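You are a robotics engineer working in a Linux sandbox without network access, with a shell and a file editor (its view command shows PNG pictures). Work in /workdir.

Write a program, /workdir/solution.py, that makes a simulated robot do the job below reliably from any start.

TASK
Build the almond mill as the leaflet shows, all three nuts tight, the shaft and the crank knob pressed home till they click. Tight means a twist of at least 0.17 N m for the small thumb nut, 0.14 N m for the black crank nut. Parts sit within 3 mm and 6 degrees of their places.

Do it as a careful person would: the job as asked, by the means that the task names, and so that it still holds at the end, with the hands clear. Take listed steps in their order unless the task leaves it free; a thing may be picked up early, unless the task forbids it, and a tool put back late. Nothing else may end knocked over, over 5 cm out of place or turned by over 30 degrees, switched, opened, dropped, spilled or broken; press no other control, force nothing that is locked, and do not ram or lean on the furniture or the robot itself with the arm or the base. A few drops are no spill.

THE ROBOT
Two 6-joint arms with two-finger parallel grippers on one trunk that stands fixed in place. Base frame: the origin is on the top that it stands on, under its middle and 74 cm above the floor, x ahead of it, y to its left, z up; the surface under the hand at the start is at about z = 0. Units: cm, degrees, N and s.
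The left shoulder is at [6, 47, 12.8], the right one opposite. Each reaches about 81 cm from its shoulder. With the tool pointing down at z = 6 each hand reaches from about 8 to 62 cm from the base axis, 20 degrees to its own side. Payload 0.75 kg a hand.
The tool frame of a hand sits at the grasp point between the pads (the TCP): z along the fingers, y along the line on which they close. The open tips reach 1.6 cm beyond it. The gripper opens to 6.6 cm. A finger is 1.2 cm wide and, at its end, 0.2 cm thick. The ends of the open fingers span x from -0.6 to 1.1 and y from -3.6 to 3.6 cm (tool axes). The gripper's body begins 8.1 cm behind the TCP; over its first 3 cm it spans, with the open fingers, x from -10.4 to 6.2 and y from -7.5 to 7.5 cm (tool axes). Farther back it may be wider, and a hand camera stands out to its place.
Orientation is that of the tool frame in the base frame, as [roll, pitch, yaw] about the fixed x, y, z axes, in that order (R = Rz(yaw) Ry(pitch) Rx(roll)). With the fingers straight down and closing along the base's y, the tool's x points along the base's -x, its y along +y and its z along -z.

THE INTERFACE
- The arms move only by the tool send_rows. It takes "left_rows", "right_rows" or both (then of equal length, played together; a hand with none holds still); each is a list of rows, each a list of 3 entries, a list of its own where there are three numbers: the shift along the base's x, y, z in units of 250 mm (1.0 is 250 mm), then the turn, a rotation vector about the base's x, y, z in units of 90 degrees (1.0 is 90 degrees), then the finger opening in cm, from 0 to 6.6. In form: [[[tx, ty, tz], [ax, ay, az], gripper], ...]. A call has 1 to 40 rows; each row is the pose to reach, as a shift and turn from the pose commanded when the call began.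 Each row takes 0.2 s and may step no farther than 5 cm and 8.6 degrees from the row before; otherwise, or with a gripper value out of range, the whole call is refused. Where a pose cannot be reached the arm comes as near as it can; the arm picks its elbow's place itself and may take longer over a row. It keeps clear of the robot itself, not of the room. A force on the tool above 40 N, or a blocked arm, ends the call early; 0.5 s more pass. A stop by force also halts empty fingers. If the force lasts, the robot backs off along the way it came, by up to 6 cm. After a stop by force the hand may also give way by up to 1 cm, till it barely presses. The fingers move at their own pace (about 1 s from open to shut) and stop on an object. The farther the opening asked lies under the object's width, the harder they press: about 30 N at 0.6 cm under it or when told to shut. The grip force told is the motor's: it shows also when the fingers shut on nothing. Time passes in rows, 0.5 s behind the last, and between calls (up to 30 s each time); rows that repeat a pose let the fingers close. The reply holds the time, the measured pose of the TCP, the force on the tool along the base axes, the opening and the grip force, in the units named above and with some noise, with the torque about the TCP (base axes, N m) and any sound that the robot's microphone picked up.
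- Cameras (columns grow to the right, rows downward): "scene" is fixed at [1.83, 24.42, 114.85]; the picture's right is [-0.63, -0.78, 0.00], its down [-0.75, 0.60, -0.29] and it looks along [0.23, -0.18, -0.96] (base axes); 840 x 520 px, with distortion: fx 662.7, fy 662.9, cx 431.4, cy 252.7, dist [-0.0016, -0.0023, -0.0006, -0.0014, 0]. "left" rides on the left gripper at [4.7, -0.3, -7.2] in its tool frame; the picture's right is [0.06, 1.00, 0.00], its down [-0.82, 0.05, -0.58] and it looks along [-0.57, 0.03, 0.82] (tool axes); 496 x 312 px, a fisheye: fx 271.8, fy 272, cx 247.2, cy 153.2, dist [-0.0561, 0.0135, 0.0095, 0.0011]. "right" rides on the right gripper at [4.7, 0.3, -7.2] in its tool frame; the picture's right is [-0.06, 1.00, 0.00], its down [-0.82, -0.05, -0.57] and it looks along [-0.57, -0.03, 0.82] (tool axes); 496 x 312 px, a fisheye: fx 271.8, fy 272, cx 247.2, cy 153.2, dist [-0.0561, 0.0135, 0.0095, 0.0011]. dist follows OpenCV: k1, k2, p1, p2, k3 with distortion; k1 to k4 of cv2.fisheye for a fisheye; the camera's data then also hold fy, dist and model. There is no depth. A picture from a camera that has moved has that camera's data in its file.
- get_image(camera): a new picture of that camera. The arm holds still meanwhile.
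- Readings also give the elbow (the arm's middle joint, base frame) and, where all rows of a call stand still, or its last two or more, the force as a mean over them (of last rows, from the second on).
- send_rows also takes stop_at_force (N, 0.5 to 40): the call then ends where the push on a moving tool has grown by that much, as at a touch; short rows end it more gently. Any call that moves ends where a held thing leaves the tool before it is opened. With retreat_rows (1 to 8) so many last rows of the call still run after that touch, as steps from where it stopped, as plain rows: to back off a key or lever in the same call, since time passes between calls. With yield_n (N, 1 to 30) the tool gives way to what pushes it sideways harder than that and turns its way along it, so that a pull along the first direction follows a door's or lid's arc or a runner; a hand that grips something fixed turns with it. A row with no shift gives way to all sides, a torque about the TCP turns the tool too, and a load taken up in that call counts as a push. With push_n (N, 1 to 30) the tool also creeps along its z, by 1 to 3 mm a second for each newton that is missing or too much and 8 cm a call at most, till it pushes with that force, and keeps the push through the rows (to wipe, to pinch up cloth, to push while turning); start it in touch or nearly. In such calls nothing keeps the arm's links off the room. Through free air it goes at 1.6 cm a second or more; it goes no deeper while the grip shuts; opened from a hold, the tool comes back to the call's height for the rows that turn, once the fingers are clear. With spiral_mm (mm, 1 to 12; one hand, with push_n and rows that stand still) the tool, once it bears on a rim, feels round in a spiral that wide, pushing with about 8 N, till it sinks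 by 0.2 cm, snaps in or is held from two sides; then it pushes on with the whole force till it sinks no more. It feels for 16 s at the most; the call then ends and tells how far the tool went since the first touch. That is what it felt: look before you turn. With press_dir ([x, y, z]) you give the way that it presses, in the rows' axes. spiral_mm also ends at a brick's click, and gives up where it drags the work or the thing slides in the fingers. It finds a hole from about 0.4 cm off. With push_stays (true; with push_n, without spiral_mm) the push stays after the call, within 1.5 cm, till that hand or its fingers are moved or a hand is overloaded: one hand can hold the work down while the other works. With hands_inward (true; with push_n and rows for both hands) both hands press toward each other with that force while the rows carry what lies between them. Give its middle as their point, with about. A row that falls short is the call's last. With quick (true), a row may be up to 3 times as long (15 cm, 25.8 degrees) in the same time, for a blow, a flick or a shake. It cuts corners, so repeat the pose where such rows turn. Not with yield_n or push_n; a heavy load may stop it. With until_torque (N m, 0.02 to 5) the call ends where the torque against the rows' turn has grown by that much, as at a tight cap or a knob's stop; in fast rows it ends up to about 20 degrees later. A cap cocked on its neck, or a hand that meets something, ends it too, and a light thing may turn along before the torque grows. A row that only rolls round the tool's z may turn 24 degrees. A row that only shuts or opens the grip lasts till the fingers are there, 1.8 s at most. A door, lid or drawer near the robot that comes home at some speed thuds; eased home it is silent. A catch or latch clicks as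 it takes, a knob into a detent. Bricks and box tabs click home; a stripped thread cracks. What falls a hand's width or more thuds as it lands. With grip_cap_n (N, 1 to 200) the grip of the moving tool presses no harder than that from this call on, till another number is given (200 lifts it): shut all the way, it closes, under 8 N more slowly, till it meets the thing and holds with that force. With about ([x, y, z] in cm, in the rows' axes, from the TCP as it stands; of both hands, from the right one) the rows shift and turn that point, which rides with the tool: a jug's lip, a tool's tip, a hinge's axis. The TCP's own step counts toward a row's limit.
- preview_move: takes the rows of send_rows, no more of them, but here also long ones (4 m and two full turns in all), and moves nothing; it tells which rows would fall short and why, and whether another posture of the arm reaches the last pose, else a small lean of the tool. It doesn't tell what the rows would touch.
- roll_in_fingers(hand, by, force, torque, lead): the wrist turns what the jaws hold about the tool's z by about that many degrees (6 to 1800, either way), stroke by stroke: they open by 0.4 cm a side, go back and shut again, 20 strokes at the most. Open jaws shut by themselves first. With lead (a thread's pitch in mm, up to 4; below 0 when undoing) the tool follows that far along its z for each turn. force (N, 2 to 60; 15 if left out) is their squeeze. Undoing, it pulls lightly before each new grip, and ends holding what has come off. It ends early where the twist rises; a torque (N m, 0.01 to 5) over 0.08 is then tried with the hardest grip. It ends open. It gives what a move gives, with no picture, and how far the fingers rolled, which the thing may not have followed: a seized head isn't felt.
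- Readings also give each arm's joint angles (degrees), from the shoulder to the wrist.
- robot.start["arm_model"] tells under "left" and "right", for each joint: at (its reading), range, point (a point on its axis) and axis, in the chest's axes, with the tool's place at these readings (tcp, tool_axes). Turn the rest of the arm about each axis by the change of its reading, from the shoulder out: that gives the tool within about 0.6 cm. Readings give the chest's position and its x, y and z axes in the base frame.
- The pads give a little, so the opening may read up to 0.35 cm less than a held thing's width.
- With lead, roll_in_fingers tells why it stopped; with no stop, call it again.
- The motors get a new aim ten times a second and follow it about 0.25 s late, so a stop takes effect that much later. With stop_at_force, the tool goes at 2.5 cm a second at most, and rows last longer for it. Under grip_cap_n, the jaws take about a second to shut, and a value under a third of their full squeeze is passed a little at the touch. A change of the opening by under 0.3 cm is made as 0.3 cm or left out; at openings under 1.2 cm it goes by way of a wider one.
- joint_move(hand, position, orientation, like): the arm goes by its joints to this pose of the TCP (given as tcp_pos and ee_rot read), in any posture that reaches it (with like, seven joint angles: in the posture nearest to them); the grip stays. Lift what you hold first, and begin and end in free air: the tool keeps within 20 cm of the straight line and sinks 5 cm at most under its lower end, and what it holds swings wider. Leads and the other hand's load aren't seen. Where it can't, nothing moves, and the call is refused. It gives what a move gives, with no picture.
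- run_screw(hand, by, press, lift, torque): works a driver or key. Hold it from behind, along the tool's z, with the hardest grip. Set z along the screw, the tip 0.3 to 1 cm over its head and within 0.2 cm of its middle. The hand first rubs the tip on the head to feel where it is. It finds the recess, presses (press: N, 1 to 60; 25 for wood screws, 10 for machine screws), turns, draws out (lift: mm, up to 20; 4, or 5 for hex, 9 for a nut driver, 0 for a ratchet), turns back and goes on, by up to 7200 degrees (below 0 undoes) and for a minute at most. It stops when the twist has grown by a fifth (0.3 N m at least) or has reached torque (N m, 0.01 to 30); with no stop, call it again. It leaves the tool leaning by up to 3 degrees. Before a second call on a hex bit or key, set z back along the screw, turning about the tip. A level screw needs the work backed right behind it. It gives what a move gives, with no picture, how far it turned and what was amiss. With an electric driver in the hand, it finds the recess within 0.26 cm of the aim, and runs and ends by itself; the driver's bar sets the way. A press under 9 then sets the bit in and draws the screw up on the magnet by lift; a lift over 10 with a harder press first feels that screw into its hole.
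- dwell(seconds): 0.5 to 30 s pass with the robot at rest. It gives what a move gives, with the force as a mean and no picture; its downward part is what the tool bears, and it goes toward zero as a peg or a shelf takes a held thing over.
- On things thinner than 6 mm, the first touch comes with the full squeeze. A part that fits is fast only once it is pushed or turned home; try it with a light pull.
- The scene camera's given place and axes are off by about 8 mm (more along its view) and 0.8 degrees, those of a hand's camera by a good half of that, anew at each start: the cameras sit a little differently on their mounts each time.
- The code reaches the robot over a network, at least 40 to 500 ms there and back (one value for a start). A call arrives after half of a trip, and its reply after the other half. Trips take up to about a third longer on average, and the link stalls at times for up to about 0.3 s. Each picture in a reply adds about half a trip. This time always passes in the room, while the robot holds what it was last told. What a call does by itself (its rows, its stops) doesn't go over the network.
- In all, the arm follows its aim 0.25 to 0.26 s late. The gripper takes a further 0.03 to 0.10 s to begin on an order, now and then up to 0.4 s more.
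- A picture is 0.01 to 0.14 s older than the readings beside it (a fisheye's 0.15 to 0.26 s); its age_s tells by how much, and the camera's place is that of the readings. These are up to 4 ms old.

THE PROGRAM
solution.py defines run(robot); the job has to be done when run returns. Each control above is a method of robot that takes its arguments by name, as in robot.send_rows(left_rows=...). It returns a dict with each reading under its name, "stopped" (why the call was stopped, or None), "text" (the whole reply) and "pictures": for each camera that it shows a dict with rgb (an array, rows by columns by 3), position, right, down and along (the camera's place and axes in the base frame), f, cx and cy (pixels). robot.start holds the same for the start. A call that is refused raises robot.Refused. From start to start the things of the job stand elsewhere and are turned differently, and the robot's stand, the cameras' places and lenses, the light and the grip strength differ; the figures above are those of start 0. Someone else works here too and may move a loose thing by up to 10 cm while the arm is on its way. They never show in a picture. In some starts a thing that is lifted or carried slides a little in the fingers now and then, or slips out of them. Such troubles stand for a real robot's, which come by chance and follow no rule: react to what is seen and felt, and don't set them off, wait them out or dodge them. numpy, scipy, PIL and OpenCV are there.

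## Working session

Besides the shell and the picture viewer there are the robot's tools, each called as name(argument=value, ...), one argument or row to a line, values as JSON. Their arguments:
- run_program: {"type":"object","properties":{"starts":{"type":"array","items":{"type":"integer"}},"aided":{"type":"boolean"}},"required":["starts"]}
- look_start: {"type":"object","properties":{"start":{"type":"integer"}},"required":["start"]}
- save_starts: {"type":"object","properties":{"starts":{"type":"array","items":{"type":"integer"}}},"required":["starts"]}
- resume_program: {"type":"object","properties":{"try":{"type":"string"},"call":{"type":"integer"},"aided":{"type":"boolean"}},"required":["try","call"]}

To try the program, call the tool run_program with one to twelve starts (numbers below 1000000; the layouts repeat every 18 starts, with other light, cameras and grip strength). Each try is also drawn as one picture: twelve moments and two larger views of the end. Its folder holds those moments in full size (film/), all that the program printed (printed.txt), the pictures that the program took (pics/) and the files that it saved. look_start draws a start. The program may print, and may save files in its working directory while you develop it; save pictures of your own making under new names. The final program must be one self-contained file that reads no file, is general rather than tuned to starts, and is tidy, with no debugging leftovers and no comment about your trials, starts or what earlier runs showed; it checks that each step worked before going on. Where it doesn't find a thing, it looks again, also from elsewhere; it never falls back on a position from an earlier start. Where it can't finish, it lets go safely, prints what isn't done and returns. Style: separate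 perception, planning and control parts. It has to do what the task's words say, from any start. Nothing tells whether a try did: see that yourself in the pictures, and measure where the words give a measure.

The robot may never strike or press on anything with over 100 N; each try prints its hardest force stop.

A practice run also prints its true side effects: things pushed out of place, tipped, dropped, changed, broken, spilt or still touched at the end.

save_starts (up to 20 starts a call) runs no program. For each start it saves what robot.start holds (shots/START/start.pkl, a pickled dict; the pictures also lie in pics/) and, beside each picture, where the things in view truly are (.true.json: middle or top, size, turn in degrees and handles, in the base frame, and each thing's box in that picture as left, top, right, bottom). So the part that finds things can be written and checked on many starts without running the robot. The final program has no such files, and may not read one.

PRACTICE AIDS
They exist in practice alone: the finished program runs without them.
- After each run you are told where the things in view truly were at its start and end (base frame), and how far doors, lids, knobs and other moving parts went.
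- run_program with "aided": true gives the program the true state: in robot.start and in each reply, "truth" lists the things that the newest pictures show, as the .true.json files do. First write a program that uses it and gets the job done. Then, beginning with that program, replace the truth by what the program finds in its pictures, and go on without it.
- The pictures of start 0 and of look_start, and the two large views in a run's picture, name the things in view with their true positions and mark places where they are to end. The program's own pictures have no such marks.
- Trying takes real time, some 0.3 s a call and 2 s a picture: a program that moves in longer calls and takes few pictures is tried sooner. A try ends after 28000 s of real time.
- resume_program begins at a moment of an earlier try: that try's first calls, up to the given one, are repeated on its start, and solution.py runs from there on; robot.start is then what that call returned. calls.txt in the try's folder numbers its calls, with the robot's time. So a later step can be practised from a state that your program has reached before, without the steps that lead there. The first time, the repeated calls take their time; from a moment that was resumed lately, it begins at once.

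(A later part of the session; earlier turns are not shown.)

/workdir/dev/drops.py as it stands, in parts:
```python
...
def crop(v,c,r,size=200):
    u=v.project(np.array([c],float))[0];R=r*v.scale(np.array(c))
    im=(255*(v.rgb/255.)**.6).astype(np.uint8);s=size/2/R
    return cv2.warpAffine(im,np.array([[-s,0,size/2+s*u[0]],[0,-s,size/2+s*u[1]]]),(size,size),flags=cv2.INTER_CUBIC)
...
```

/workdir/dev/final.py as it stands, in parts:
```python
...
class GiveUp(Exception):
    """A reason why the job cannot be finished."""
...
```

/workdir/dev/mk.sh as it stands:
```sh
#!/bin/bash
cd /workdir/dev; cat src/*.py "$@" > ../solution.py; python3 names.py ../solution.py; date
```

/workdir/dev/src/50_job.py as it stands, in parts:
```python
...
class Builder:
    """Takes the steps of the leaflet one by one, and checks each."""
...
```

run_program(
  starts=[98,99,100,101,102,103,104,105,106,107],
)

```text
start 98: the program ran to its end; ended at 2299 s after 1442 calls; force stops 0; side effects: none; picture: runs/043_start98/film.png
truly, at the start (base frame, cm): mill base middle [32.0, 3.1, 4.5], turned -92.0 degrees; side panel middle [35.6, 21.5, 2.9], turned -90.0 degrees; side panel middle [39.6, 21.5, 2.9], turned -90.0 degrees; side panel middle [43.6, 21.5, 2.9], turned -90.0 degrees; meal drawer middle [15.9, 19.5, 2.4], turned -97.0 degrees; green deck plate middle [34.6, 41.8, 1.1], turned -172.0 degrees; cone burr middle [44.9, 6.7, 1.1], turned -140.0 degrees; ring burr middle [12.0, -10.1, 1.1], turned 151.0 degrees; feed worm middle [25.1, -7.9, 1.1], turned -100.0 degrees; copper hopper middle [34.2, -17.2, 2.4], turned -67.0 degrees; black bridge middle [21.5, -28.6, 0.7], turned -165.0 degrees; brass bush middle [18.5, -17.3, 0.8],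 turned -139.0 degrees; mill crank middle [10.3, -20.6, 1.1], turned 88.0 degrees; copper spacer middle [48.1, -26.2, 0.4], turned 167.0 degrees; small thumb nut middle [19.3, 27.7, 0.8], turned -68.0 degrees; small thumb nut middle [3.6, 34.2, 0.8], turned -8.0 degrees
truly, at the end (base frame, cm): mill base middle [30.4, 6.3, 4.5], turned -93.0 degrees; side panel middle [30.1, 1.0, 4.1], turned -3.0 degrees; meal drawer middle [28.9, 6.3, 4.0], turned -93.0 degrees; green deck plate middle [30.5, 6.2, 7.7], turned 87.0 degrees; cone burr middle [30.6, 6.2, 9.3], turned -159.0 degrees; ring burr middle [30.5, 6.1, 8.7], turned 162.0 degrees; feed worm middle [30.5, 6.2, 11.4], turned -162.0 degrees; copper hopper middle [30.5, 6.1, 11.2], turned 36.0 degrees; black bridge middle [30.5, 6.3, 13.8], turned -93.0 degrees; brass bush middle [30.6, 6.2, 14.5], turned -117.0 degrees; mill crank middle [30.4, 2.9, 16.2], turned -92.0 degrees; small thumb nut middle [25.2, 12.1, 8.3], turned -90.0 degrees; small thumb nut middle [35.7, 0.5, 8.3], turned -21.0 degrees; mill shaft middle [30.5, 6.2, 12.7], turned -132.0 degrees; black crank nut middle [30.5, 6.2, 18.0], turned 93.0 degrees; crank knob middle [30.3, -0.7, 17.6], turned -28.0 degrees
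Setback: the feed worm is not where it should be.
The mill is built: three nuts felt tight, shaft and knob heard to click.

start 99: the program ran to its end; ended at 2425 s after 1394 calls; force stops 0; side effects: none; picture: runs/043_start99/film.png
truly, at the start (base frame, cm): mill base middle [31.4, 6.5, 4.5], turned -87.0 degrees; side panel middle [35.6, 21.5, 2.9], turned -90.0 degrees; side panel middle [39.6, 21.5, 2.9], turned -90.0 degrees; side panel middle [43.6, 21.5, 2.9], turned -90.0 degrees; meal drawer middle [21.7, 24.2, 2.4], turned -79.0 degrees; green deck plate middle [36.7, 39.3, 1.1], turned -103.0 degrees; cone burr middle [53.9, -20.9, 1.1], turned -39.0 degrees; ring burr middle [18.2, -4.4, 1.1], turned 26.0 degrees; feed worm middle [2.0, -18.1, 1.1], turned -125.0 degrees; copper hopper middle [38.4, -22.1, 2.4], turned -77.0 degrees; black bridge middle [27.7, -21.4, 0.7], turned -99.0 degrees; brass bush middle [19.2, -31.5, 0.8], turned -67.0 degrees; mill crank middle [11.4, -13.4, 1.1], turned -30.0 degrees; copper spacer middle [24.9, -9.4, 0.4], turned -72.0 degrees; small thumb nut middle [1.0, 30.9, 0.8], turned -101.0 degrees; small thumb nut middle [24.2, 38.7, 0.8], turned 69.0 degrees
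truly, at the end (base frame, cm): mill base middle [31.4, 6.5, 4.5], turned -87.0 degrees; side panel middle [31.7, 1.2, 4.1], turned 3.0 degrees; meal drawer middle [29.9, 6.5, 4.0], turned -87.0 degrees; green deck plate middle [31.4, 6.5, 7.7], turned 93.0 degrees; cone burr middle [31.4, 6.4, 9.3], turned -64.0 degrees; ring burr middle [31.4, 6.5, 8.7], turned 45.0 degrees; feed worm middle [31.5, 6.4, 11.4], turned -123.0 degrees; copper hopper middle [31.4, 6.6, 11.2], turned 31.0 degrees; black bridge middle [31.4, 6.5, 13.8], turned -87.0 degrees; brass bush middle [31.5, 6.5, 14.5], turned -21.0 degrees; mill crank middle [31.7, 3.1, 16.2], turned -86.0 degrees; small thumb nut middle [25.6, 11.7, 8.3], turned -70.0 degrees; small thumb nut middle [37.2, 1.3, 8.3], turned 80.0 degrees; mill shaft middle [31.4, 6.5, 12.7], turned 109.0 degrees; black crank nut middle [31.4, 6.5, 18.0], turned -31.0 degrees; crank knob middle [31.9, -0.5, 17.6], turned -57.0 degrees
The mill is built: three nuts felt tight, shaft and knob heard to click.

start 100: the program ran to its end; ended at 4105 s after 3090 calls; force stops 0; side effects: none; picture: runs/043_start100/film.png
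truly, at the start (base frame, cm): mill base middle [32.9, 10.9, 4.5], turned -83.0 degrees; side panel middle [40.6, 26.5, 2.9], turned -90.0 degrees; side panel middle [44.6, 26.5, 2.9], turned -90.0 degrees; side panel middle [48.6, 26.5, 2.9], turned -90.0 degrees; meal drawer middle [25.0, -4.1, 2.4], turned 88.0 degrees; green deck plate middle [41.0, 48.2, 1.1], turned 83.0 degrees; cone burr middle [13.0, 2.0, 1.1], turned -76.0 degrees; ring burr middle [46.9, 15.3, 1.1], turned 110.0 degrees; feed worm middle [47.1, -15.3, 1.1], turned -4.0 degrees; copper hopper middle [37.8, -19.9, 2.4], turned -115.0 degrees; black bridge middle [23.2, -22.9, 0.7], turned -136.0 degrees; brass bush middle [18.9, 15.3, 0.8], turned -161.0 degrees; mill crank middle [12.9, 8.0, 1.1], turned -12.0 degrees; copper spacer middle [7.4, -11.8, 0.4], turned -171.0 degrees; small thumb nut middle [25.3, 23.9, 0.8], turned -36.0 degrees; small thumb nut middle [22.3, 46.4, 0.8], turned -159.0 degrees
truly, at the end (base frame, cm): mill base middle [32.9, 10.8, 4.5], turned -83.0 degrees; side panel middle [33.6, 5.5, 4.1], turned 7.0 degrees; meal drawer middle [31.3, 10.7, 4.0], turned -83.0 degrees; green deck plate middle [32.9, 10.8, 7.7], turned -83.0 degrees; cone burr middle [13.0, 2.0, 1.1], turned -76.0 degrees; ring burr middle [46.9, 15.3, 1.1], turned 110.0 degrees; feed worm middle [47.1, -15.3, 1.1], turned -4.0 degrees; copper hopper middle [37.8, -19.9, 2.4], turned -115.0 degrees; black bridge middle [23.2, -22.9, 0.7], turned -136.0 degrees; brass bush middle [39.1, 5.8, 8.4], turned -159.0 degrees; mill crank middle [12.9, 8.0, 1.1], turned -12.0 degrees; copper spacer middle [7.4, -11.8, 0.4], turned -171.0 degrees; small thumb nut middle [25.3, 23.9, 0.8],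 turned -36.0 degrees; small thumb nut middle [22.3, 46.4, 0.8], turned -159.0 degrees; mill shaft middle [47.6, -3.5, 6.1], turned -90.0 degrees; black crank nut middle [23.6, 30.3, 0.8], turned -39.0 degrees
Setback: the small thumb nut does not get tight.
Setback: the small thumb nut does not get tight.
Setback: the small thumb nut does not get tight.
Setback: the small thumb nut does not get tight.
Setback: the small thumb nut does not get tight.
Setback: the small thumb nut does not get tight.
Setback: the small thumb nut does not get tight.
Setback: the small thumb nut does not get tight.
Stopped: the small thumb nut does not get tight. Not done: small thumb nut, small thumb nut, mill shaft, cone burr, ring burr, feed worm, copper hopper, black bridge, brass bush, mill crank, copper spacer, black crank nut, crank knob.

start 101: the program ran to its end; ended at 2241 s after 1416 calls; force stops 0; side effects: none; picture: runs/043_start101/film.png
truly, at the start (base frame, cm): mill base middle [34.6, 10.0, 4.5], turned -90.0 degrees; side panel middle [40.6, 26.5, 2.9], turned -90.0 degrees; side panel middle [44.6, 26.5, 2.9], turned -90.0 degrees; side panel middle [48.6, 26.5, 2.9], turned -90.0 degrees; meal drawer middle [16.9, 16.1, 2.4], turned 70.0 degrees; green deck plate middle [56.3, 45.1, 1.1], turned -152.0 degrees; cone burr middle [15.1, -20.0, 1.1], turned 152.0 degrees; ring burr middle [57.1, -21.9, 1.1], turned -33.0 degrees; feed worm middle [25.9, -4.4, 1.1], turned -142.0 degrees; copper hopper middle [41.3, -19.7, 2.4], turned -97.0 degrees; black bridge middle [34.6, -7.4, 0.7], turned -97.0 degrees; brass bush middle [20.9, -2.6, 0.8], turned 3.0 degrees; mill crank middle [21.5, -11.1, 1.1], turned -33.0 degrees; copper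 spacer middle [25.0, -19.1, 0.4], turned 149.0 degrees; small thumb nut middle [39.9, 39.3, 0.8], turned -169.0 degrees; small thumb nut middle [34.3, 31.2, 0.8], turned 33.0 degrees
truly, at the end (base frame, cm): mill base middle [34.6, 10.0, 4.5], turned -90.0 degrees; side panel middle [34.7, 4.7, 4.1], turned 0.0 degrees; meal drawer middle [33.0, 10.0, 4.0], turned -90.0 degrees; green deck plate middle [34.7, 9.9, 7.7], turned 90.0 degrees; cone burr middle [34.6, 9.9, 9.3], turned 158.0 degrees; ring burr middle [34.6, 9.9, 8.7], turned 42.0 degrees; feed worm middle [34.7, 9.9, 11.4], turned -128.0 degrees; copper hopper middle [34.7, 9.8, 11.2], turned 18.0 degrees; black bridge middle [34.7, 9.9, 13.8], turned -91.0 degrees; brass bush middle [34.6, 10.0, 14.5], turned 20.0 degrees; mill crank middle [34.7, 6.6, 16.2], turned -89.0 degrees; copper spacer middle [34.7, 9.9, 16.8], turned 168.0 degrees; small thumb nut middle [29.1, 15.5, 8.3], turned 131.0 degrees; small thumb nut middle [40.1, 4.5, 8.3], turned -4.0 degrees; mill shaft middle [34.7, 9.9, 12.7], turned -153.0 degrees; black crank nut middle [34.7, 9.9, 18.0], turned 14.0 degrees
Setback: the left arm was stopped: stopped in row 5 (left hand): the held thing left the tool; the commanded pose is now the measured one.
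Setback: the black crank nut is not where it should be.
The mill is built: three nuts felt tight, shaft and knob heard to click.

start 102: the program ran to its end; ended at 2334 s after 1426 calls; force stops 0; side effects: none; picture: runs/043_start102/film.png
truly, at the start (base frame, cm): mill base middle [41.5, 10.8, 4.5], turned 178.0 degrees; side panel middle [40.6, 26.5, 2.9], turned -90.0 degrees; side panel middle [44.6, 26.5, 2.9], turned -90.0 degrees; side panel middle [48.6, 26.5, 2.9], turned -90.0 degrees; meal drawer middle [24.5, 41.1, 2.4], turned -173.0 degrees; green deck plate middle [41.6, 44.8, 1.1], turned 49.0 degrees; cone burr middle [34.3, -14.5, 1.1], turned -148.0 degrees; ring burr middle [20.4, 8.4, 1.1], turned -179.0 degrees; feed worm middle [14.2, -1.6, 1.1], turned 18.0 degrees; copper hopper middle [44.9, -23.7, 2.4], turned -129.0 degrees; black bridge middle [11.9, -12.6, 0.7], turned 122.0 degrees; brass bush middle [28.2, -4.3, 0.8], turned -162.0 degrees; mill crank middle [27.0, -25.3, 1.1], turned -22.0 degrees; copper spacer middle [34.6, -9.1, 0.4], turned 158.0 degrees; small thumb nut middle [28.5, 27.4, 0.8], turned 61.0 degrees; small thumb nut middle [25.3, 15.6, 0.8], turned 123.0 degrees
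truly, at the end (base frame, cm): mill base middle [38.4, 13.0, 4.5], turned 179.0 degrees; side panel middle [33.1, 13.1, 4.1], turned -91.0 degrees; meal drawer middle [38.5, 14.5, 4.0], turned 178.0 degrees; green deck plate middle [38.5, 12.9, 7.7], turned -1.0 degrees; cone burr middle [38.4, 12.9, 9.3], turned -91.0 degrees; ring burr middle [38.4, 12.9, 8.7], turned -151.0 degrees; feed worm middle [38.5, 12.9, 11.4], turned 46.0 degrees; copper hopper middle [38.5, 12.9, 11.2], turned 20.0 degrees; black bridge middle [38.5, 12.9, 13.8], turned 179.0 degrees; brass bush middle [38.5, 12.9, 14.5], turned -143.0 degrees; mill crank middle [35.1, 12.9, 16.2], turned 179.0 degrees; copper spacer middle [38.4, 12.9, 16.8], turned 174.0 degrees; small thumb nut middle [32.8, 7.6, 8.3], turned 21.0 degrees; small thumb nut middle [44.1, 18.4, 8.3], turned 108.0 degrees; mill shaft middle [38.5, 12.9, 12.7], turned -175.0 degrees; black crank nut middle [38.5, 12.9, 18.0], turned 85.0 degrees
The mill is built: three nuts felt tight, shaft and knob heard to click.

start 103: the program ran to its end; ended at 2658 s after 1407 calls; force stops 0; side effects: none; picture: runs/043_start103/film.png
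truly, at the start (base frame, cm): mill base middle [37.8, 9.0, 4.5], turned -3.0 degrees; side panel middle [40.6, 26.5, 2.9], turned -90.0 degrees; side panel middle [44.6, 26.5, 2.9], turned -90.0 degrees; side panel middle [48.6, 26.5, 2.9], turned -90.0 degrees; meal drawer middle [9.2, 19.2, 2.4], turned 48.0 degrees; green deck plate middle [39.5, 47.7, 1.1], turned -7.0 degrees; cone burr middle [41.2, -17.3, 1.1], turned 21.0 degrees; ring burr middle [21.6, 16.6, 1.1], turned 78.0 degrees; feed worm middle [23.5, -2.9, 1.1], turned 119.0 degrees; copper hopper middle [34.4, -5.8, 2.4], turned -87.0 degrees; black bridge middle [50.3, -24.3, 0.7], turned -143.0 degrees; brass bush middle [26.3, 5.7, 0.8], turned -170.0 degrees; mill crank middle [11.3, -13.8, 1.1], turned 16.0 degrees; copper spacer middle [18.2, 7.9, 0.4], turned -102.0 degrees; small thumb nut middle [62.1, 35.1, 0.8], turned -102.0 degrees; small thumb nut middle [26.9, 30.4, 0.8], turned 125.0 degrees
truly, at the end (base frame, cm): mill base middle [36.3, 12.5, 4.5], turned -6.0 degrees; side panel middle [31.1, 13.0, 4.1], turned -96.0 degrees; meal drawer middle [36.2, 10.9, 4.0], turned -7.0 degrees; green deck plate middle [36.4, 12.5, 7.7], turned -6.0 degrees; ring burr middle [36.4, 12.5, 8.7], turned 86.0 degrees; feed worm middle [36.3, 12.4, 11.4], turned 145.0 degrees; copper hopper middle [36.4, 12.5, 11.2], turned -77.0 degrees; black bridge middle [36.4, 12.5, 13.8], turned -6.0 degrees; brass bush middle [36.3, 12.5, 14.5], turned -122.0 degrees; mill crank middle [39.7, 12.1, 16.2], turned -7.0 degrees; copper spacer middle [36.4, 12.5, 16.8], turned -98.0 degrees; small thumb nut middle [30.3, 7.6, 8.3], turned 84.0 degrees; black crank nut middle [36.4, 12.5, 18.0],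 turned -170.0 degrees; crank knob middle [9.7, 35.8, 1.8], turned -68.0 degrees; plain milk bottle middle [37.6, -35.5, 5.5], turned -90.0 degrees; cacao milk bottle middle [37.6, -43.5, 5.5], turned -90.0 degrees
Setback: the small thumb nut is not where it should be.
Setback: the left arm fell short of a pose.
Setback: the left arm fell short of a pose.
Setback: the left arm fell short of a pose.
Setback: the crank knob cannot be got at.
Setback: the crank knob cannot be got at.
Setback: the crank knob cannot be got at.
Setback: the crank knob cannot be got at.
Setback: the crank knob cannot be got at.
Stopped: the crank knob cannot be got at. Not done: crank knob.

start 104: the program ran to its end; ended at 2394 s after 1330 calls; force stops 0; side effects: none; picture: runs/043_start104/film.png
truly, at the start (base frame, cm): mill base middle [42.4, 10.4, 4.5], turned -98.0 degrees; side panel middle [40.6, 26.5, 2.9], turned -90.0 degrees; side panel middle [44.6, 26.5, 2.9], turned -90.0 degrees; side panel middle [48.6, 26.5, 2.9], turned -90.0 degrees; meal drawer middle [27.8, 25.7, 2.4], turned -96.0 degrees; green deck plate middle [41.6, 40.5, 1.1], turned -90.0 degrees; cone burr middle [13.3, -4.2, 1.1], turned -171.0 degrees; ring burr middle [11.3, 1.5, 1.1], turned -92.0 degrees; feed worm middle [20.5, 1.3, 1.1], turned -48.0 degrees; copper hopper middle [42.7, -13.6, 2.4], turned -159.0 degrees; black bridge middle [12.9, 14.9, 0.7], turned -88.0 degrees; brass bush middle [19.0, -5.0, 0.8], turned -124.0 degrees; mill crank middle [13.9, -20.0, 1.1], turned -39.0 degrees; copper spacer middle [24.7, -7.9, 0.4], turned 122.0 degrees; small thumb nut middle [17.5, 26.1, 0.8], turned 11.0 degrees; small thumb nut middle [37.2, 52.2, 0.8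], turned 151.0 degrees
truly, at the end (base frame, cm): mill base middle [39.3, 12.2, 4.5], turned -95.0 degrees; meal drawer middle [37.8, 12.3, 4.0], turned -94.0 degrees; green deck plate middle [39.4, 12.2, 7.7], turned -95.0 degrees; cone burr middle [39.4, 12.2, 9.3], turned -117.0 degrees; ring burr middle [39.4, 12.1, 8.7], turned -68.0 degrees; feed worm middle [39.4, 12.1, 11.4], turned -27.0 degrees; copper hopper middle [39.4, 12.1, 11.2], turned -12.0 degrees; black bridge middle [39.4, 12.2, 13.8], turned -95.0 degrees; brass bush middle [39.4, 12.2, 14.5], turned -101.0 degrees; mill crank middle [39.1, 8.8, 16.2], turned -95.0 degrees; copper spacer middle [39.4, 12.1, 16.8], turned 161.0 degrees; small thumb nut middle [44.3, 6.3, 8.3], turned -103.0 degrees; small thumb nut middle [34.3, 18.2, 8.3], turned 145.0 degrees; mill shaft middle [39.4, 12.2, 12.7], turned -174.0 degrees; black crank nut middle [39.4, 12.2, 18.0], turned -35.0 degrees; crank knob middle [38.8, 5.2, 17.6], turned -167.0 degrees
Setback: the ring burr is not where it should be.
The mill is built: three nuts felt tight, shaft and knob heard to click.

start 105: the program ran to its end; ended at 2148 s after 1410 calls; force stops 0; side effects: none; picture: runs/043_start105/film.png
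truly, at the start (base frame, cm): mill base middle [34.6, 10.0, 4.5], turned -90.0 degrees; side panel middle [40.6, 26.5, 2.9], turned -90.0 degrees; side panel middle [44.6, 26.5, 2.9], turned -90.0 degrees; side panel middle [48.6, 26.5, 2.9], turned -90.0 degrees; meal drawer middle [24.8, 28.5, 2.4], turned -156.0 degrees; green deck plate middle [35.8, 50.5, 1.1], turned 127.0 degrees; cone burr middle [47.0, -18.3, 1.1], turned -88.0 degrees; ring burr middle [39.0, -2.6, 1.1], turned 7.0 degrees; feed worm middle [23.0, 13.9, 1.1], turned 55.0 degrees; copper hopper middle [15.3, -2.7, 2.4], turned 78.0 degrees; black bridge middle [38.6, -15.2, 0.7], turned 77.0 degrees; brass bush middle [49.3, 11.2, 0.8], turned -175.0 degrees; mill crank middle [24.6, -9.1, 1.1], turned -89.0 degrees; copper spacer middle [47.5, 3.6, 0.4], turned -107.0 degrees; small thumb nut middle [22.0, 8.3, 0.8], turned -72.0 degrees; small thumb nut middle [15.3, 9.9, 0.8], turned 106.0 degrees
truly, at the end (base frame, cm): mill base middle [34.6, 10.0, 4.5], turned -90.0 degrees; side panel middle [34.7, 4.7, 4.1], turned 0.0 degrees; meal drawer middle [33.0, 10.0, 4.0], turned -90.0 degrees; green deck plate middle [34.6, 10.0, 7.7], turned 90.0 degrees; cone burr middle [34.7, 9.9, 9.3], turned -26.0 degrees; ring burr middle [34.6, 9.9, 8.7], turned 51.0 degrees; feed worm middle [34.7, 10.0, 11.4], turned 24.0 degrees; copper hopper middle [34.6, 10.0, 11.2], turned -177.0 degrees; black bridge middle [34.6, 10.0, 13.8], turned 90.0 degrees; brass bush middle [34.7, 10.0, 14.5], turned -176.0 degrees; mill crank middle [34.6, 6.6, 16.2], turned -91.0 degrees; copper spacer middle [34.7, 9.9, 16.8], turned 114.0 degrees; small thumb nut middle [29.1, 15.5, 8.3], turned -75.0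 degrees; small thumb nut middle [40.1, 4.5, 8.3], turned 112.0 degrees; mill shaft middle [34.6, 10.0, 12.7], turned -143.0 degrees; black crank nut middle [34.6, 10.0, 18.0], turned 36.0 degrees
Setback: the small thumb nut is not where it should be.
The mill is built: three nuts felt tight, shaft and knob heard to click.

start 106: the program ran to its end; ended at 1522 s after 933 calls; force stops 0; side effects: none; picture: runs/043_start106/film.png
truly, at the start (base frame, cm): mill base middle [34.6, 10.0, 4.5], turned -90.0 degrees; side panel middle [40.6, 26.5, 2.9], turned -90.0 degrees; side panel middle [44.6, 26.5, 2.9], turned -90.0 degrees; side panel middle [48.6, 26.5, 2.9], turned -90.0 degrees; meal drawer middle [12.7, 26.4, 2.4], turned 77.0 degrees; green deck plate middle [43.1, 47.7, 1.1], turned 161.0 degrees; cone burr middle [58.2, -14.1, 1.1], turned -152.0 degrees; ring burr middle [19.2, -1.8, 1.1], turned -68.0 degrees; feed worm middle [48.2, 5.5, 1.1], turned 87.0 degrees; copper hopper middle [41.2, -12.7, 2.4], turned -176.0 degrees; black bridge middle [21.7, 12.9, 0.7], turned 106.0 degrees; brass bush middle [33.3, -10.1, 0.8], turned -10.0 degrees; mill crank middle [37.5, -2.0, 1.1], turned -16.0 degrees; copper spacer middle [25.8, -26.2, 0.4], turned 163.0 degrees; small thumb nut middle [28.2, 23.9, 0.8], turned 5.0 degrees; small thumb nut middle [14.3, 37.1, 0.8], turned 52.0 degrees
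truly, at the end (base frame, cm): mill base middle [34.6, 10.0, 4.5], turned -90.0 degrees; side panel middle [39.9, 10.0, 4.1], turned -90.0 degrees; side panel middle [34.6, 4.6, 4.1], turned 0.0 degrees; side panel middle [34.6, 15.3, 4.1], turned 0.0 degrees; meal drawer middle [33.1, 9.9, 4.0], turned -90.0 degrees; green deck plate middle [34.6, 9.9, 7.7], turned 90.0 degrees; cone burr middle [34.7, 9.9, 9.3], turned 54.0 degrees; ring burr middle [34.6, 9.9, 8.7], turned -37.0 degrees; feed worm middle [48.2, 5.5, 1.1], turned 87.0 degrees; copper hopper middle [41.2, -12.7, 2.4], turned -176.0 degrees; black bridge middle [13.5, 10.0, 0.7], turned 106.0 degrees; brass bush middle [33.3, -10.1, 0.8], turned -10.0 degrees; mill crank middle [19.5, 14.0, 1.1], turned -16.0 degrees; copper spacer middle [25.8, -26.2, 0.4], turned 163.0 degrees; small thumb nut middle [40.1, 4.5, 8.3], turned -19.0 degrees; small thumb nut middle [29.1, 15.5, 8.3], turned 120.0 degrees
Setback: the left arm was stopped: stopped in row 1 (left hand): the held thing left the tool; the commanded pose is now the measured one.
Setback: the left arm was stopped: stopped in row 33 (left hand): the arm was blocked (arm near the robot's body); the commanded pose is now the measured one.
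Setback: the left arm fell short of a pose.
Setback: the left arm fell short of a pose.
Stopped: the feed worm cannot be found. Not done: feed worm, copper hopper, black bridge, brass bush, mill crank, copper spacer, black crank nut, crank knob.

start 107: the program ran to its end; ended at 511 s after 250 calls; force stops 0; side effects: none; picture: runs/043_start107/film.png
truly, at the start (base frame, cm): mill base middle [35.5, 19.3, 4.5], turned -2.0 degrees; side panel middle [40.6, 36.5, 2.9], turned -90.0 degrees; side panel middle [44.6, 36.5, 2.9], turned -90.0 degrees; side panel middle [48.6, 36.5, 2.9], turned -90.0 degrees; meal drawer middle [35.9, 56.0, 2.4], turned -103.0 degrees; green deck plate middle [56.8, 53.9, 1.1], turned -73.0 degrees; cone burr middle [37.7, -9.2, 1.1], turned -81.0 degrees; ring burr middle [29.5, -6.1, 1.1], turned 37.0 degrees; feed worm middle [8.3, 32.8, 1.1], turned -6.0 degrees; copper hopper middle [48.7, -9.7, 2.4], turned -114.0 degrees; black bridge middle [37.8, 3.3, 0.7], turned 1.0 degrees; brass bush middle [15.6, 10.8, 0.8], turned -145.0 degrees; mill crank middle [19.1, -8.9, 1.1], turned -51.0 degrees; copper spacer middle [24.5, 3.4, 0.4], turned -56.0 degrees; small thumb nut middle [24.8, 52.7, 0.8], turned -19.0 degrees; small thumb nut middle [30.2, 40.9, 0.8], turned 44.0 degrees
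truly, at the end (base frame, cm): mill base middle [35.5, 19.3, 4.5], turned -2.0 degrees; side panel middle [35.7, 24.7, 4.1], turned -2.0 degrees; side panel middle [40.9, 19.0, 4.1], turned -92.0 degrees; side panel middle [30.2, 19.4, 4.1], turned -92.0 degrees; meal drawer middle [24.2, 55.5, 3.4], turned -113.0 degrees; green deck plate middle [56.8, 53.9, 1.1], turned -73.0 degrees; cone burr middle [37.7, -9.2, 1.1], turned -81.0 degrees; ring burr middle [29.5, -6.1, 1.1], turned 37.0 degrees; feed worm middle [8.3, 32.8, 1.1], turned -6.0 degrees; copper hopper middle [48.7, -9.7, 2.4], turned -114.0 degrees; black bridge middle [37.8, 3.3, 0.7], turned 1.0 degrees; brass bush middle [15.6, 10.8, 0.8], turned -145.0 degrees; mill crank middle [19.1, -8.9, 1.1], turned -51.0 degrees; copper spacer middle [24.5, 3.4, 0.4], turned -56.0 degrees; small thumb nut middle [24.2, 52.1, 0.8], turned -20.0 degrees; small thumb nut middle [30.2, 40.9, 0.8], turned 44.0 degrees
Setback: the left arm was stopped: stopped in row 6 (left hand): the held thing left the tool; the commanded pose is now the measured one.
Stopped: the meal drawer cannot be found. Not done: meal drawer, green deck plate, small thumb nut, small thumb nut, mill shaft, cone burr, ring burr, feed worm, copper hopper, black bridge, brass bush, mill crank, copper spacer, black crank nut, crank knob.
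```

```bash
cd /workdir; ls runs/043_start107/ runs/043_start107/film; ls runs/043_start107/pics | head -5; ls runs/043_start107/pics | wc -l; cat runs/043_start107/pics/$(ls runs/043_start107/pics | grep json | tail -1); python3 - <<'E'
from PIL import Image
ims=[Image.open(f'/workdir/runs/043_start{s}/film.png').crop((0,600,640,1000)) for s in (100,103,106,107)]
o=Image.new('RGB',(1280,800))
for i,m in enumerate(ims): o.paste(m,(640*(i%2),400*(i//2)))
o.save('/workdir/v/a.png')
E
```

```text
runs/043_start107/:
calls.txt
film
film.png
pics
printed.txt
solution.py

runs/043_start107/film:
00_0s.png
01_20s.png
02_46s.png
03_67s.png
04_129s.png
05_157s.png
06_200s.png
07_237s.png
08_297s.png
09_350s.png
10_439s.png
11_511s.png
000_left.json
000_left.png
000_right.json
000_right.png
000_scene.json
174
{"position": [4.12, -8.28, 27.07], "right": [0.8728, 0.488, 0.0028], "down": [0.3521, -0.634, 0.6886], "along": [0.3378, -0.6, -0.7252], "f": 271.8, "cx": 247.2, "cy": 153.2, "fy": 272.0, "dist": [-0.0561, 0.0135, 0.0095, 0.0011], "model": "fisheye", "age_s": 0.187}
```

View /workdir/v/a.png

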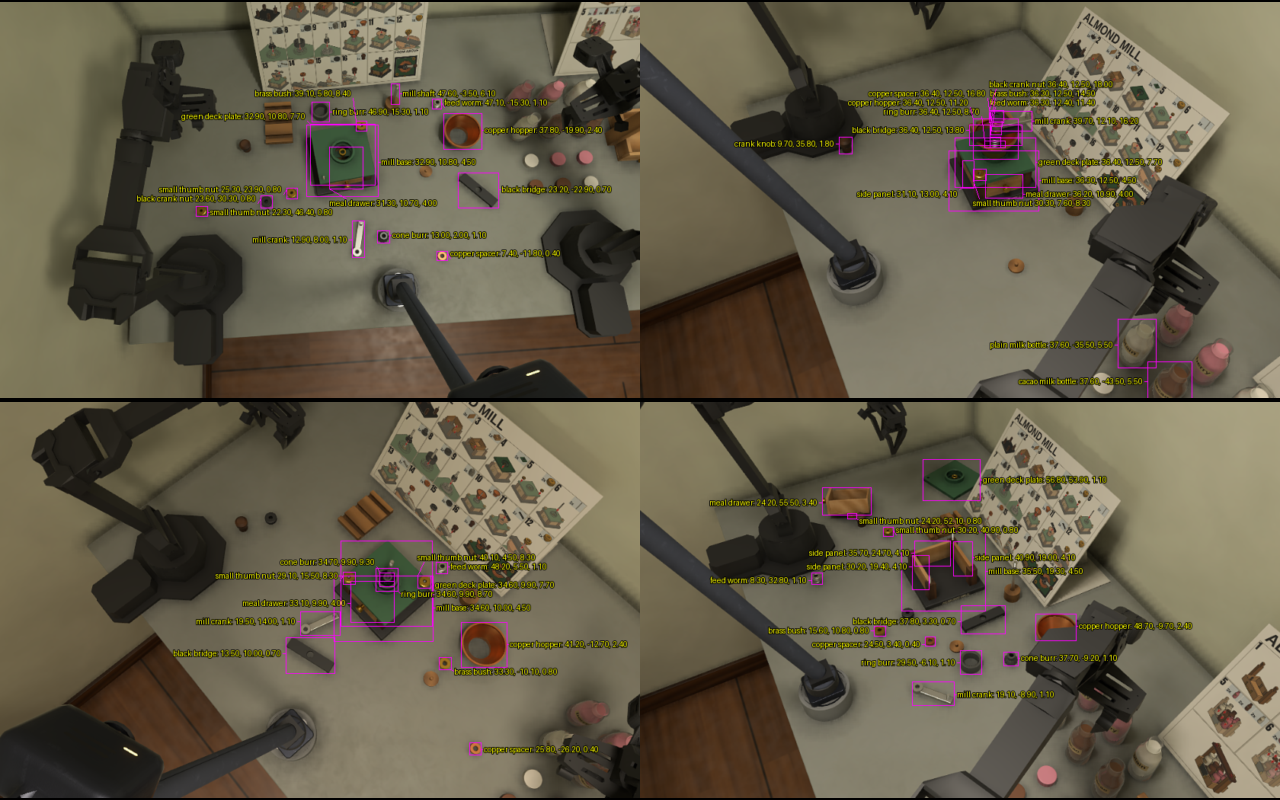

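```bash
cd /workdir/dev; cat > x15.py <<'E'

if _START==100:
    def _t(self,*a): raise GiveUp('dev stop')
    Builder.tighten=_t
E
./mk.sh harness.py x15.py; cat vm.py; cat state.py at.py reid.py | head -90
```

```text
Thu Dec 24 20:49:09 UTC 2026
from load import *
def marks(run):
    f=open(rundir(run)+'/marks.pkl','rb');M=[]
    try:
        while 1: M.append(pickle.load(f))
    except EOFError: return M
if __name__=='__main__':
    # vm.py run:n,n,.. [z=1.5] [cols=2] [crop=idx] [raw=1]
    o=dict(a.split('=') for a in sys.argv[1:] if '=' in a);ims=[]
    for a in sys.argv[1:]:
        if '=' in a: continue
        run,ns=a.split(':');M=marks(run)
        for n in map(int,ns.split(',')):
            v=view(run,n);it=[(KINDS[k].shape,p) for m,k,p in M if m==n]
            kw=dict(crop=int(o['crop']),size=int(o.get('size',500)),pad=int(o.get('pad',20))) if 'crop' in o else dict(z=float(o.get('z',1.5)))
            im=np.ascontiguousarray(overlay(v,it,draw='raw' not in o,**kw));cv2.putText(im,f'{run[4:]}:{n}',(4,14),0,.45,(255,255,0),1);ims.append(im)
    mont(ims,int(o.get('cols',2)),1)
from load import *
def state(run,n):
    fs=sorted(glob.glob(rundir(run)+'/state_*.pkl'),key=lambda f:int(f.split('_')[-1][:-4]))
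    f=[f for f in fs if int(f.split('_')[-1][:-4])<=n][-1];d=pickle.load(open(f,'rb'))
    things=[];parts={}
    for nm,p,ft,m,lo,hi in d['things']:
        t=Thing(KINDS.get(nm) or Kind(nm,SILVER,Shape(block(lo[0],hi[0],lo[1],hi[1],lo[2],hi[2]))),p,ft);things.append(t)
        if m: parts[t.kind]=t
    P=Planner(KIN,things);c=P.clutter=Clutter.__new__(Clutter);c.heights=d['clutter']
    return P,things,parts,d
def gaps(things,tool,opening):
    for nm,pts in(('body',HAND_POINTS),('fing',both_fingers(FINGER_POINTS,opening))):
        w=apply(tool,pts);o=[]
        for t in things:
            c=t.kind.shape.clearance(apply(inverse(t.pose),w));o.append((round(float(c.min()),2),t.kind.name,pts[c.argmin()].round(1).tolist()))
        print('  ',nm,sorted(o)[:3])
if __name__=='__main__':
  for a in sys.argv[1:]:
    run,n=a.split(':');n=int(n);P,things,parts,d=state(run,n);v=view(run,n);print(a,v.hand,v.tool[:3,3],v.angles);gaps(things,v.tool,v.opening)
from state import *
def calls(run):
    f=open(rundir(run)+'/calls.pkl','rb');C={}
    try:
        while 1:
            c=pickle.load(f);C[c[0]]=c
    except EOFError: return C
if __name__=='__main__':
  for a in sys.argv[1:]:
    run,ns=a.split(':');C=calls(run)
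    for n in map(int,ns.split(',')):
        P,things,parts,d=state(run,n);k=C[n][2];h=k.get('hand') or ('left' if 'left_rows' in k else 'right');r=C[n][3]
        cal=Calibration(KIN[h],*d['arms'][h][1:]);q=KIN[h].angles(r[h+'_joint angles']);T=cal.correction(q)@make_pose(r[h+'_tcp_pos'],KIN[h].forward(q)[:3,:3])
        w=r[h+'_gripper_width'];pts=apply(T,np.vstack([HAND_POINTS,both_fingers(FINGER_POINTS,w)]))
        print(n,h,T[:3,3],q,'z',T[:3,2],'wrist',KIN[h].wrist(T)+KIN[h].shoulder,'clutter %.2f'%P.clutter(pts).max());gaps(things,T,w)
from state import *
import re
from multiprocessing import Pool
def cases(pat,kinds):
    for d in sorted(glob.glob('/workdir/runs/'+pat)):
        run=os.path.basename(d);vs=sorted(int(os.path.basename(f)[1:-4]) for f in glob.glob(d+'/v*.pkl'))
        for l in open(d+'/log.txt',errors='ignore'):
            m=re.match(r'\[(\d+)\] IDENT ([a-z ]+) (\d) .*?\[([-\d. ]+)\] yaw.*?(None|\(.*\))$',l)
            if m and re.search(kinds,m[2]):
                yield run,int(m[1]),m[2],[v for v in vs if v<=int(m[1])][-int(m[3]):],np.array(m[4].split(),float),eval(m[5])
def one(c):
    run,n,name,ns,p,T=c;k=KINDS[name];V=[view(run,i) for i in ns];_,things,_,_=state(run,n)
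    same=[t for t in things if t.kind.standing is k and not t.fitted]
    if same: things.remove(min(same,key=lambda t:norm(t.middle-p)))
    F=[(tumbled_fit(V,a,np.array([*p[:2],.5*(a is SHAFT)]),bodies_near(things,shift(*p))),a) for a in attitudes(k)]
    ang=[int(np.degrees(np.arccos(unit(v.eye-p)[2]))) for v in V]
    return f"{run[9:]}:{n} {name.split()[-2][:5]}{name.split()[-1]} {V[0].hand[0]}{ang} T{T and (T[2] if norm(np.array(T[0])-p)<2 else 'far')} "+' '.join(f"{tilt_of(a.lie):.0f}:{f.support:.2f}({f.pose[2,3]:.2f} t{tilt_of(f.pose):.0f} y{yaw_of(f.pose):.0f})".replace('0.','.') for f,a in F)
if __name__=='__main__':
    with Pool(2) as p: print('\n'.join(p.map(one,list(cases(sys.argv[1],sys.argv[2])),1)))
```

run_program(
  starts=[103,106,100,107],
  aided=true,
)

```text
start 103: the program ran to its end; ended at 2638 s after 1395 calls; force stops 0; side effects: none; picture: runs/044_start103/film.png
truly, at the start (base frame, cm): mill base middle [37.8, 9.0, 4.5], turned -3.0 degrees; side panel middle [40.6, 26.5, 2.9], turned -90.0 degrees; side panel middle [44.6, 26.5, 2.9], turned -90.0 degrees; side panel middle [48.6, 26.5, 2.9], turned -90.0 degrees; meal drawer middle [9.2, 19.2, 2.4], turned 48.0 degrees; green deck plate middle [39.5, 47.7, 1.1], turned -7.0 degrees; cone burr middle [41.2, -17.3, 1.1], turned 21.0 degrees; ring burr middle [21.6, 16.6, 1.1], turned 78.0 degrees; feed worm middle [23.5, -2.9, 1.1], turned 119.0 degrees; copper hopper middle [34.4, -5.8, 2.4], turned -87.0 degrees; black bridge middle [50.3, -24.3, 0.7], turned -143.0 degrees; brass bush middle [26.3, 5.7, 0.8], turned -170.0 degrees; mill crank middle [11.3, -13.8, 1.1], turned 16.0 degrees; copper spacer middle [18.2, 7.9, 0.4], turned -102.0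 degrees; small thumb nut middle [62.1, 35.1, 0.8], turned -102.0 degrees; small thumb nut middle [26.9, 30.4, 0.8], turned 125.0 degrees
truly, at the end (base frame, cm): mill base middle [36.4, 12.3, 4.5], turned -6.0 degrees; side panel middle [31.1, 12.8, 4.1], turned -96.0 degrees; meal drawer middle [36.2, 10.7, 4.0], turned -7.0 degrees; green deck plate middle [36.4, 12.2, 7.7], turned -6.0 degrees; cone burr middle [36.4, 12.2, 9.3], turned 75.0 degrees; ring burr middle [36.4, 12.1, 8.7], turned 85.0 degrees; feed worm middle [36.4, 12.2, 11.4], turned 145.0 degrees; copper hopper middle [36.4, 12.0, 11.2], turned -3.0 degrees; black bridge middle [36.5, 12.2, 13.8], turned -6.0 degrees; brass bush middle [36.4, 12.2, 14.5], turned -120.0 degrees; mill crank middle [39.8, 11.7, 16.2], turned -7.0 degrees; copper spacer middle [36.5, 12.2, 16.8], turned -84.0 degrees; small thumb nut middle [30.3, 7.4, 8.3], turned 71.0 degrees; small thumb nut middle [42.4, 17.1, 8.3], turned 114.0 degrees; mill shaft middle [36.4, 12.2, 12.7], turned -138.0 degrees; black crank nut middle [36.4, 12.2, 18.0], turned -114.0 degrees
Setback: the copper hopper is not where it should be.
The mill is built: three nuts felt tight, shaft and knob heard to click.

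start 106: the program ran to its end; ended at 2702 s after 1724 calls; force stops 0; side effects: none; picture: runs/044_start106/film.png
truly, at the start (base frame, cm): mill base middle [34.6, 10.0, 4.5], turned -90.0 degrees; side panel middle [40.6, 26.5, 2.9], turned -90.0 degrees; side panel middle [44.6, 26.5, 2.9], turned -90.0 degrees; side panel middle [48.6, 26.5, 2.9], turned -90.0 degrees; meal drawer middle [12.7, 26.4, 2.4], turned 77.0 degrees; green deck plate middle [43.1, 47.7, 1.1], turned 161.0 degrees; cone burr middle [58.2, -14.1, 1.1], turned -152.0 degrees; ring burr middle [19.2, -1.8, 1.1], turned -68.0 degrees; feed worm middle [48.2, 5.5, 1.1], turned 87.0 degrees; copper hopper middle [41.2, -12.7, 2.4], turned -176.0 degrees; black bridge middle [21.7, 12.9, 0.7], turned 106.0 degrees; brass bush middle [33.3, -10.1, 0.8], turned -10.0 degrees; mill crank middle [37.5, -2.0, 1.1], turned -16.0 degrees; copper spacer middle [25.8, -26.2, 0.4], turned 163.0 degrees; small thumb nut middle [28.2, 23.9, 0.8], turned 5.0 degrees; small thumb nut middle [14.3, 37.1, 0.8], turned 52.0 degrees
truly, at the end (base frame, cm): mill base middle [34.6, 10.0, 4.5], turned -90.0 degrees; side panel middle [34.7, 4.6, 4.1], turned 0.0 degrees; meal drawer middle [33.1, 9.9, 4.0], turned -90.0 degrees; green deck plate middle [34.7, 9.9, 7.7], turned 90.0 degrees; cone burr middle [34.7, 9.9, 9.3], turned 55.0 degrees; ring burr middle [34.7, 9.8, 8.7], turned -37.0 degrees; feed worm middle [34.7, 9.9, 11.4], turned 117.0 degrees; copper hopper middle [34.7, 9.8, 11.2], turned -59.0 degrees; black bridge middle [34.7, 9.9, 13.8], turned 90.0 degrees; brass bush middle [34.7, 9.9, 14.5], turned 88.0 degrees; mill crank middle [34.7, 6.6, 16.2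], turned -89.0 degrees; small thumb nut middle [40.1, 4.5, 8.3], turned -19.0 degrees; small thumb nut middle [29.1, 15.5, 8.3], turned 37.0 degrees; mill shaft middle [34.7, 9.9, 12.7], turned -137.0 degrees; black crank nut middle [34.7, 9.9, 18.0], turned -173.0 degrees; crank knob middle [34.8, 3.0, 17.6], turned 162.0 degrees
Setback: the side panel does not go in.
Setback: the left arm fell short of a pose.
Setback: the right arm was stopped: stopped in row 5 (right hand): the held thing left the tool; the commanded pose is now the measured one.
Setback: the brass bush is not where it should be.
The mill is built: three nuts felt tight, shaft and knob heard to click.

start 100: the program ran to its end; ended at 545 s after 277 calls; force stops 0; side effects: none; picture: runs/044_start100/film.png
truly, at the start (base frame, cm): mill base middle [32.9, 10.9, 4.5], turned -83.0 degrees; side panel middle [40.6, 26.5, 2.9], turned -90.0 degrees; side panel middle [44.6, 26.5, 2.9], turned -90.0 degrees; side panel middle [48.6, 26.5, 2.9], turned -90.0 degrees; meal drawer middle [25.0, -4.1, 2.4], turned 88.0 degrees; green deck plate middle [41.0, 48.2, 1.1], turned 83.0 degrees; cone burr middle [13.0, 2.0, 1.1], turned -76.0 degrees; ring burr middle [46.9, 15.3, 1.1], turned 110.0 degrees; feed worm middle [47.1, -15.3, 1.1], turned -4.0 degrees; copper hopper middle [37.8, -19.9, 2.4], turned -115.0 degrees; black bridge middle [23.2, -22.9, 0.7], turned -136.0 degrees; brass bush middle [18.9, 15.3, 0.8], turned -161.0 degrees; mill crank middle [12.9, 8.0, 1.1], turned -12.0 degrees; copper spacer middle [7.4, -11.8, 0.4], turned -171.0 degrees; small thumb nut middle [25.3, 23.9, 0.8], turned -36.0 degrees; small thumb nut middle [22.3, 46.4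, 0.8], turned -159.0 degrees
truly, at the end (base frame, cm): mill base middle [32.9, 10.9, 4.5], turned -83.0 degrees; side panel middle [33.4, 5.5, 4.1], turned 7.0 degrees; meal drawer middle [31.4, 10.6, 4.0], turned -83.0 degrees; green deck plate middle [33.0, 10.8, 7.7], turned -83.0 degrees; cone burr middle [13.0, 2.0, 1.1], turned -76.0 degrees; ring burr middle [46.9, 15.3, 1.1], turned 110.0 degrees; feed worm middle [47.1, -15.3, 1.1], turned -4.0 degrees; copper hopper middle [37.8, -19.9, 2.4], turned -115.0 degrees; black bridge middle [23.2, -22.9, 0.7], turned -136.0 degrees; brass bush middle [18.9, 15.3, 0.8], turned -161.0 degrees; mill crank middle [12.9, 8.0, 1.1], turned -12.0 degrees; copper spacer middle [7.4, -11.8, 0.4], turned -171.0 degrees; small thumb nut middle [39.0, 6.1, 9.0], turned -42.0 degrees; small thumb nut middle [22.3, 46.4, 0.8], turned -159.0 degrees; mill shaft middle [47.6, -3.5, 6.1], turned -90.0 degrees; black crank nut middle [23.6, 30.3, 0.8], turned -39.0 degrees
Stopped: dev stop. Not done: small thumb nut, small thumb nut, mill shaft, cone burr, ring burr, feed worm, copper hopper, black bridge, brass bush, mill crank, copper spacer, black crank nut, crank knob.

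start 107: the program ran to its end; ended at 2037 s after 1342 calls; force stops 0; side effects: none; picture: runs/044_start107/film.png
truly, at the start (base frame, cm): mill base middle [35.5, 19.3, 4.5], turned -2.0 degrees; side panel middle [40.6, 36.5, 2.9], turned -90.0 degrees; side panel middle [44.6, 36.5, 2.9], turned -90.0 degrees; side panel middle [48.6, 36.5, 2.9], turned -90.0 degrees; meal drawer middle [35.9, 56.0, 2.4], turned -103.0 degrees; green deck plate middle [56.8, 53.9, 1.1], turned -73.0 degrees; cone burr middle [37.7, -9.2, 1.1], turned -81.0 degrees; ring burr middle [29.5, -6.1, 1.1], turned 37.0 degrees; feed worm middle [8.3, 32.8, 1.1], turned -6.0 degrees; copper hopper middle [48.7, -9.7, 2.4], turned -114.0 degrees; black bridge middle [37.8, 3.3, 0.7], turned 1.0 degrees; brass bush middle [15.6, 10.8, 0.8], turned -145.0 degrees; mill crank middle [19.1, -8.9, 1.1], turned -51.0 degrees; copper spacer middle [24.5, 3.4, 0.4], turned -56.0 degrees; small thumb nut middle [24.8, 52.7, 0.8], turned -19.0 degrees; small thumb nut middle [30.2, 40.9, 0.8], turned 44.0 degrees
truly, at the end (base frame, cm): mill base middle [35.5, 19.4, 4.5], turned -2.0 degrees; side panel middle [30.2, 19.4, 4.1], turned -92.0 degrees; meal drawer middle [35.5, 17.7, 4.0], turned -2.0 degrees; green deck plate middle [35.4, 19.4, 7.7], turned -2.0 degrees; cone burr middle [35.4, 19.5, 9.3], turned -24.0 degrees; ring burr middle [35.4, 19.4, 8.7], turned 80.0 degrees; feed worm middle [35.4, 19.4, 11.4], turned -9.0 degrees; copper hopper middle [35.4, 19.3, 11.2], turned 47.0 degrees; black bridge middle [35.4, 19.4, 13.8], turned -2.0 degrees; brass bush middle [35.4, 19.4, 14.5], turned -117.0 degrees; mill crank middle [38.8, 19.3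, 16.2], turned -3.0 degrees; copper spacer middle [35.5, 19.5, 16.8], turned -59.0 degrees; small thumb nut middle [29.8, 14.0, 8.3], turned -36.0 degrees; small thumb nut middle [41.2, 24.7, 8.3], turned 17.0 degrees; mill shaft middle [35.4, 19.4, 12.7], turned -149.0 degrees; black crank nut middle [35.4, 19.4, 18.0], turned 48.0 degrees
Setback: the small thumb nut is not where it should be.
The mill is built: three nuts felt tight, shaft and knob heard to click.
```

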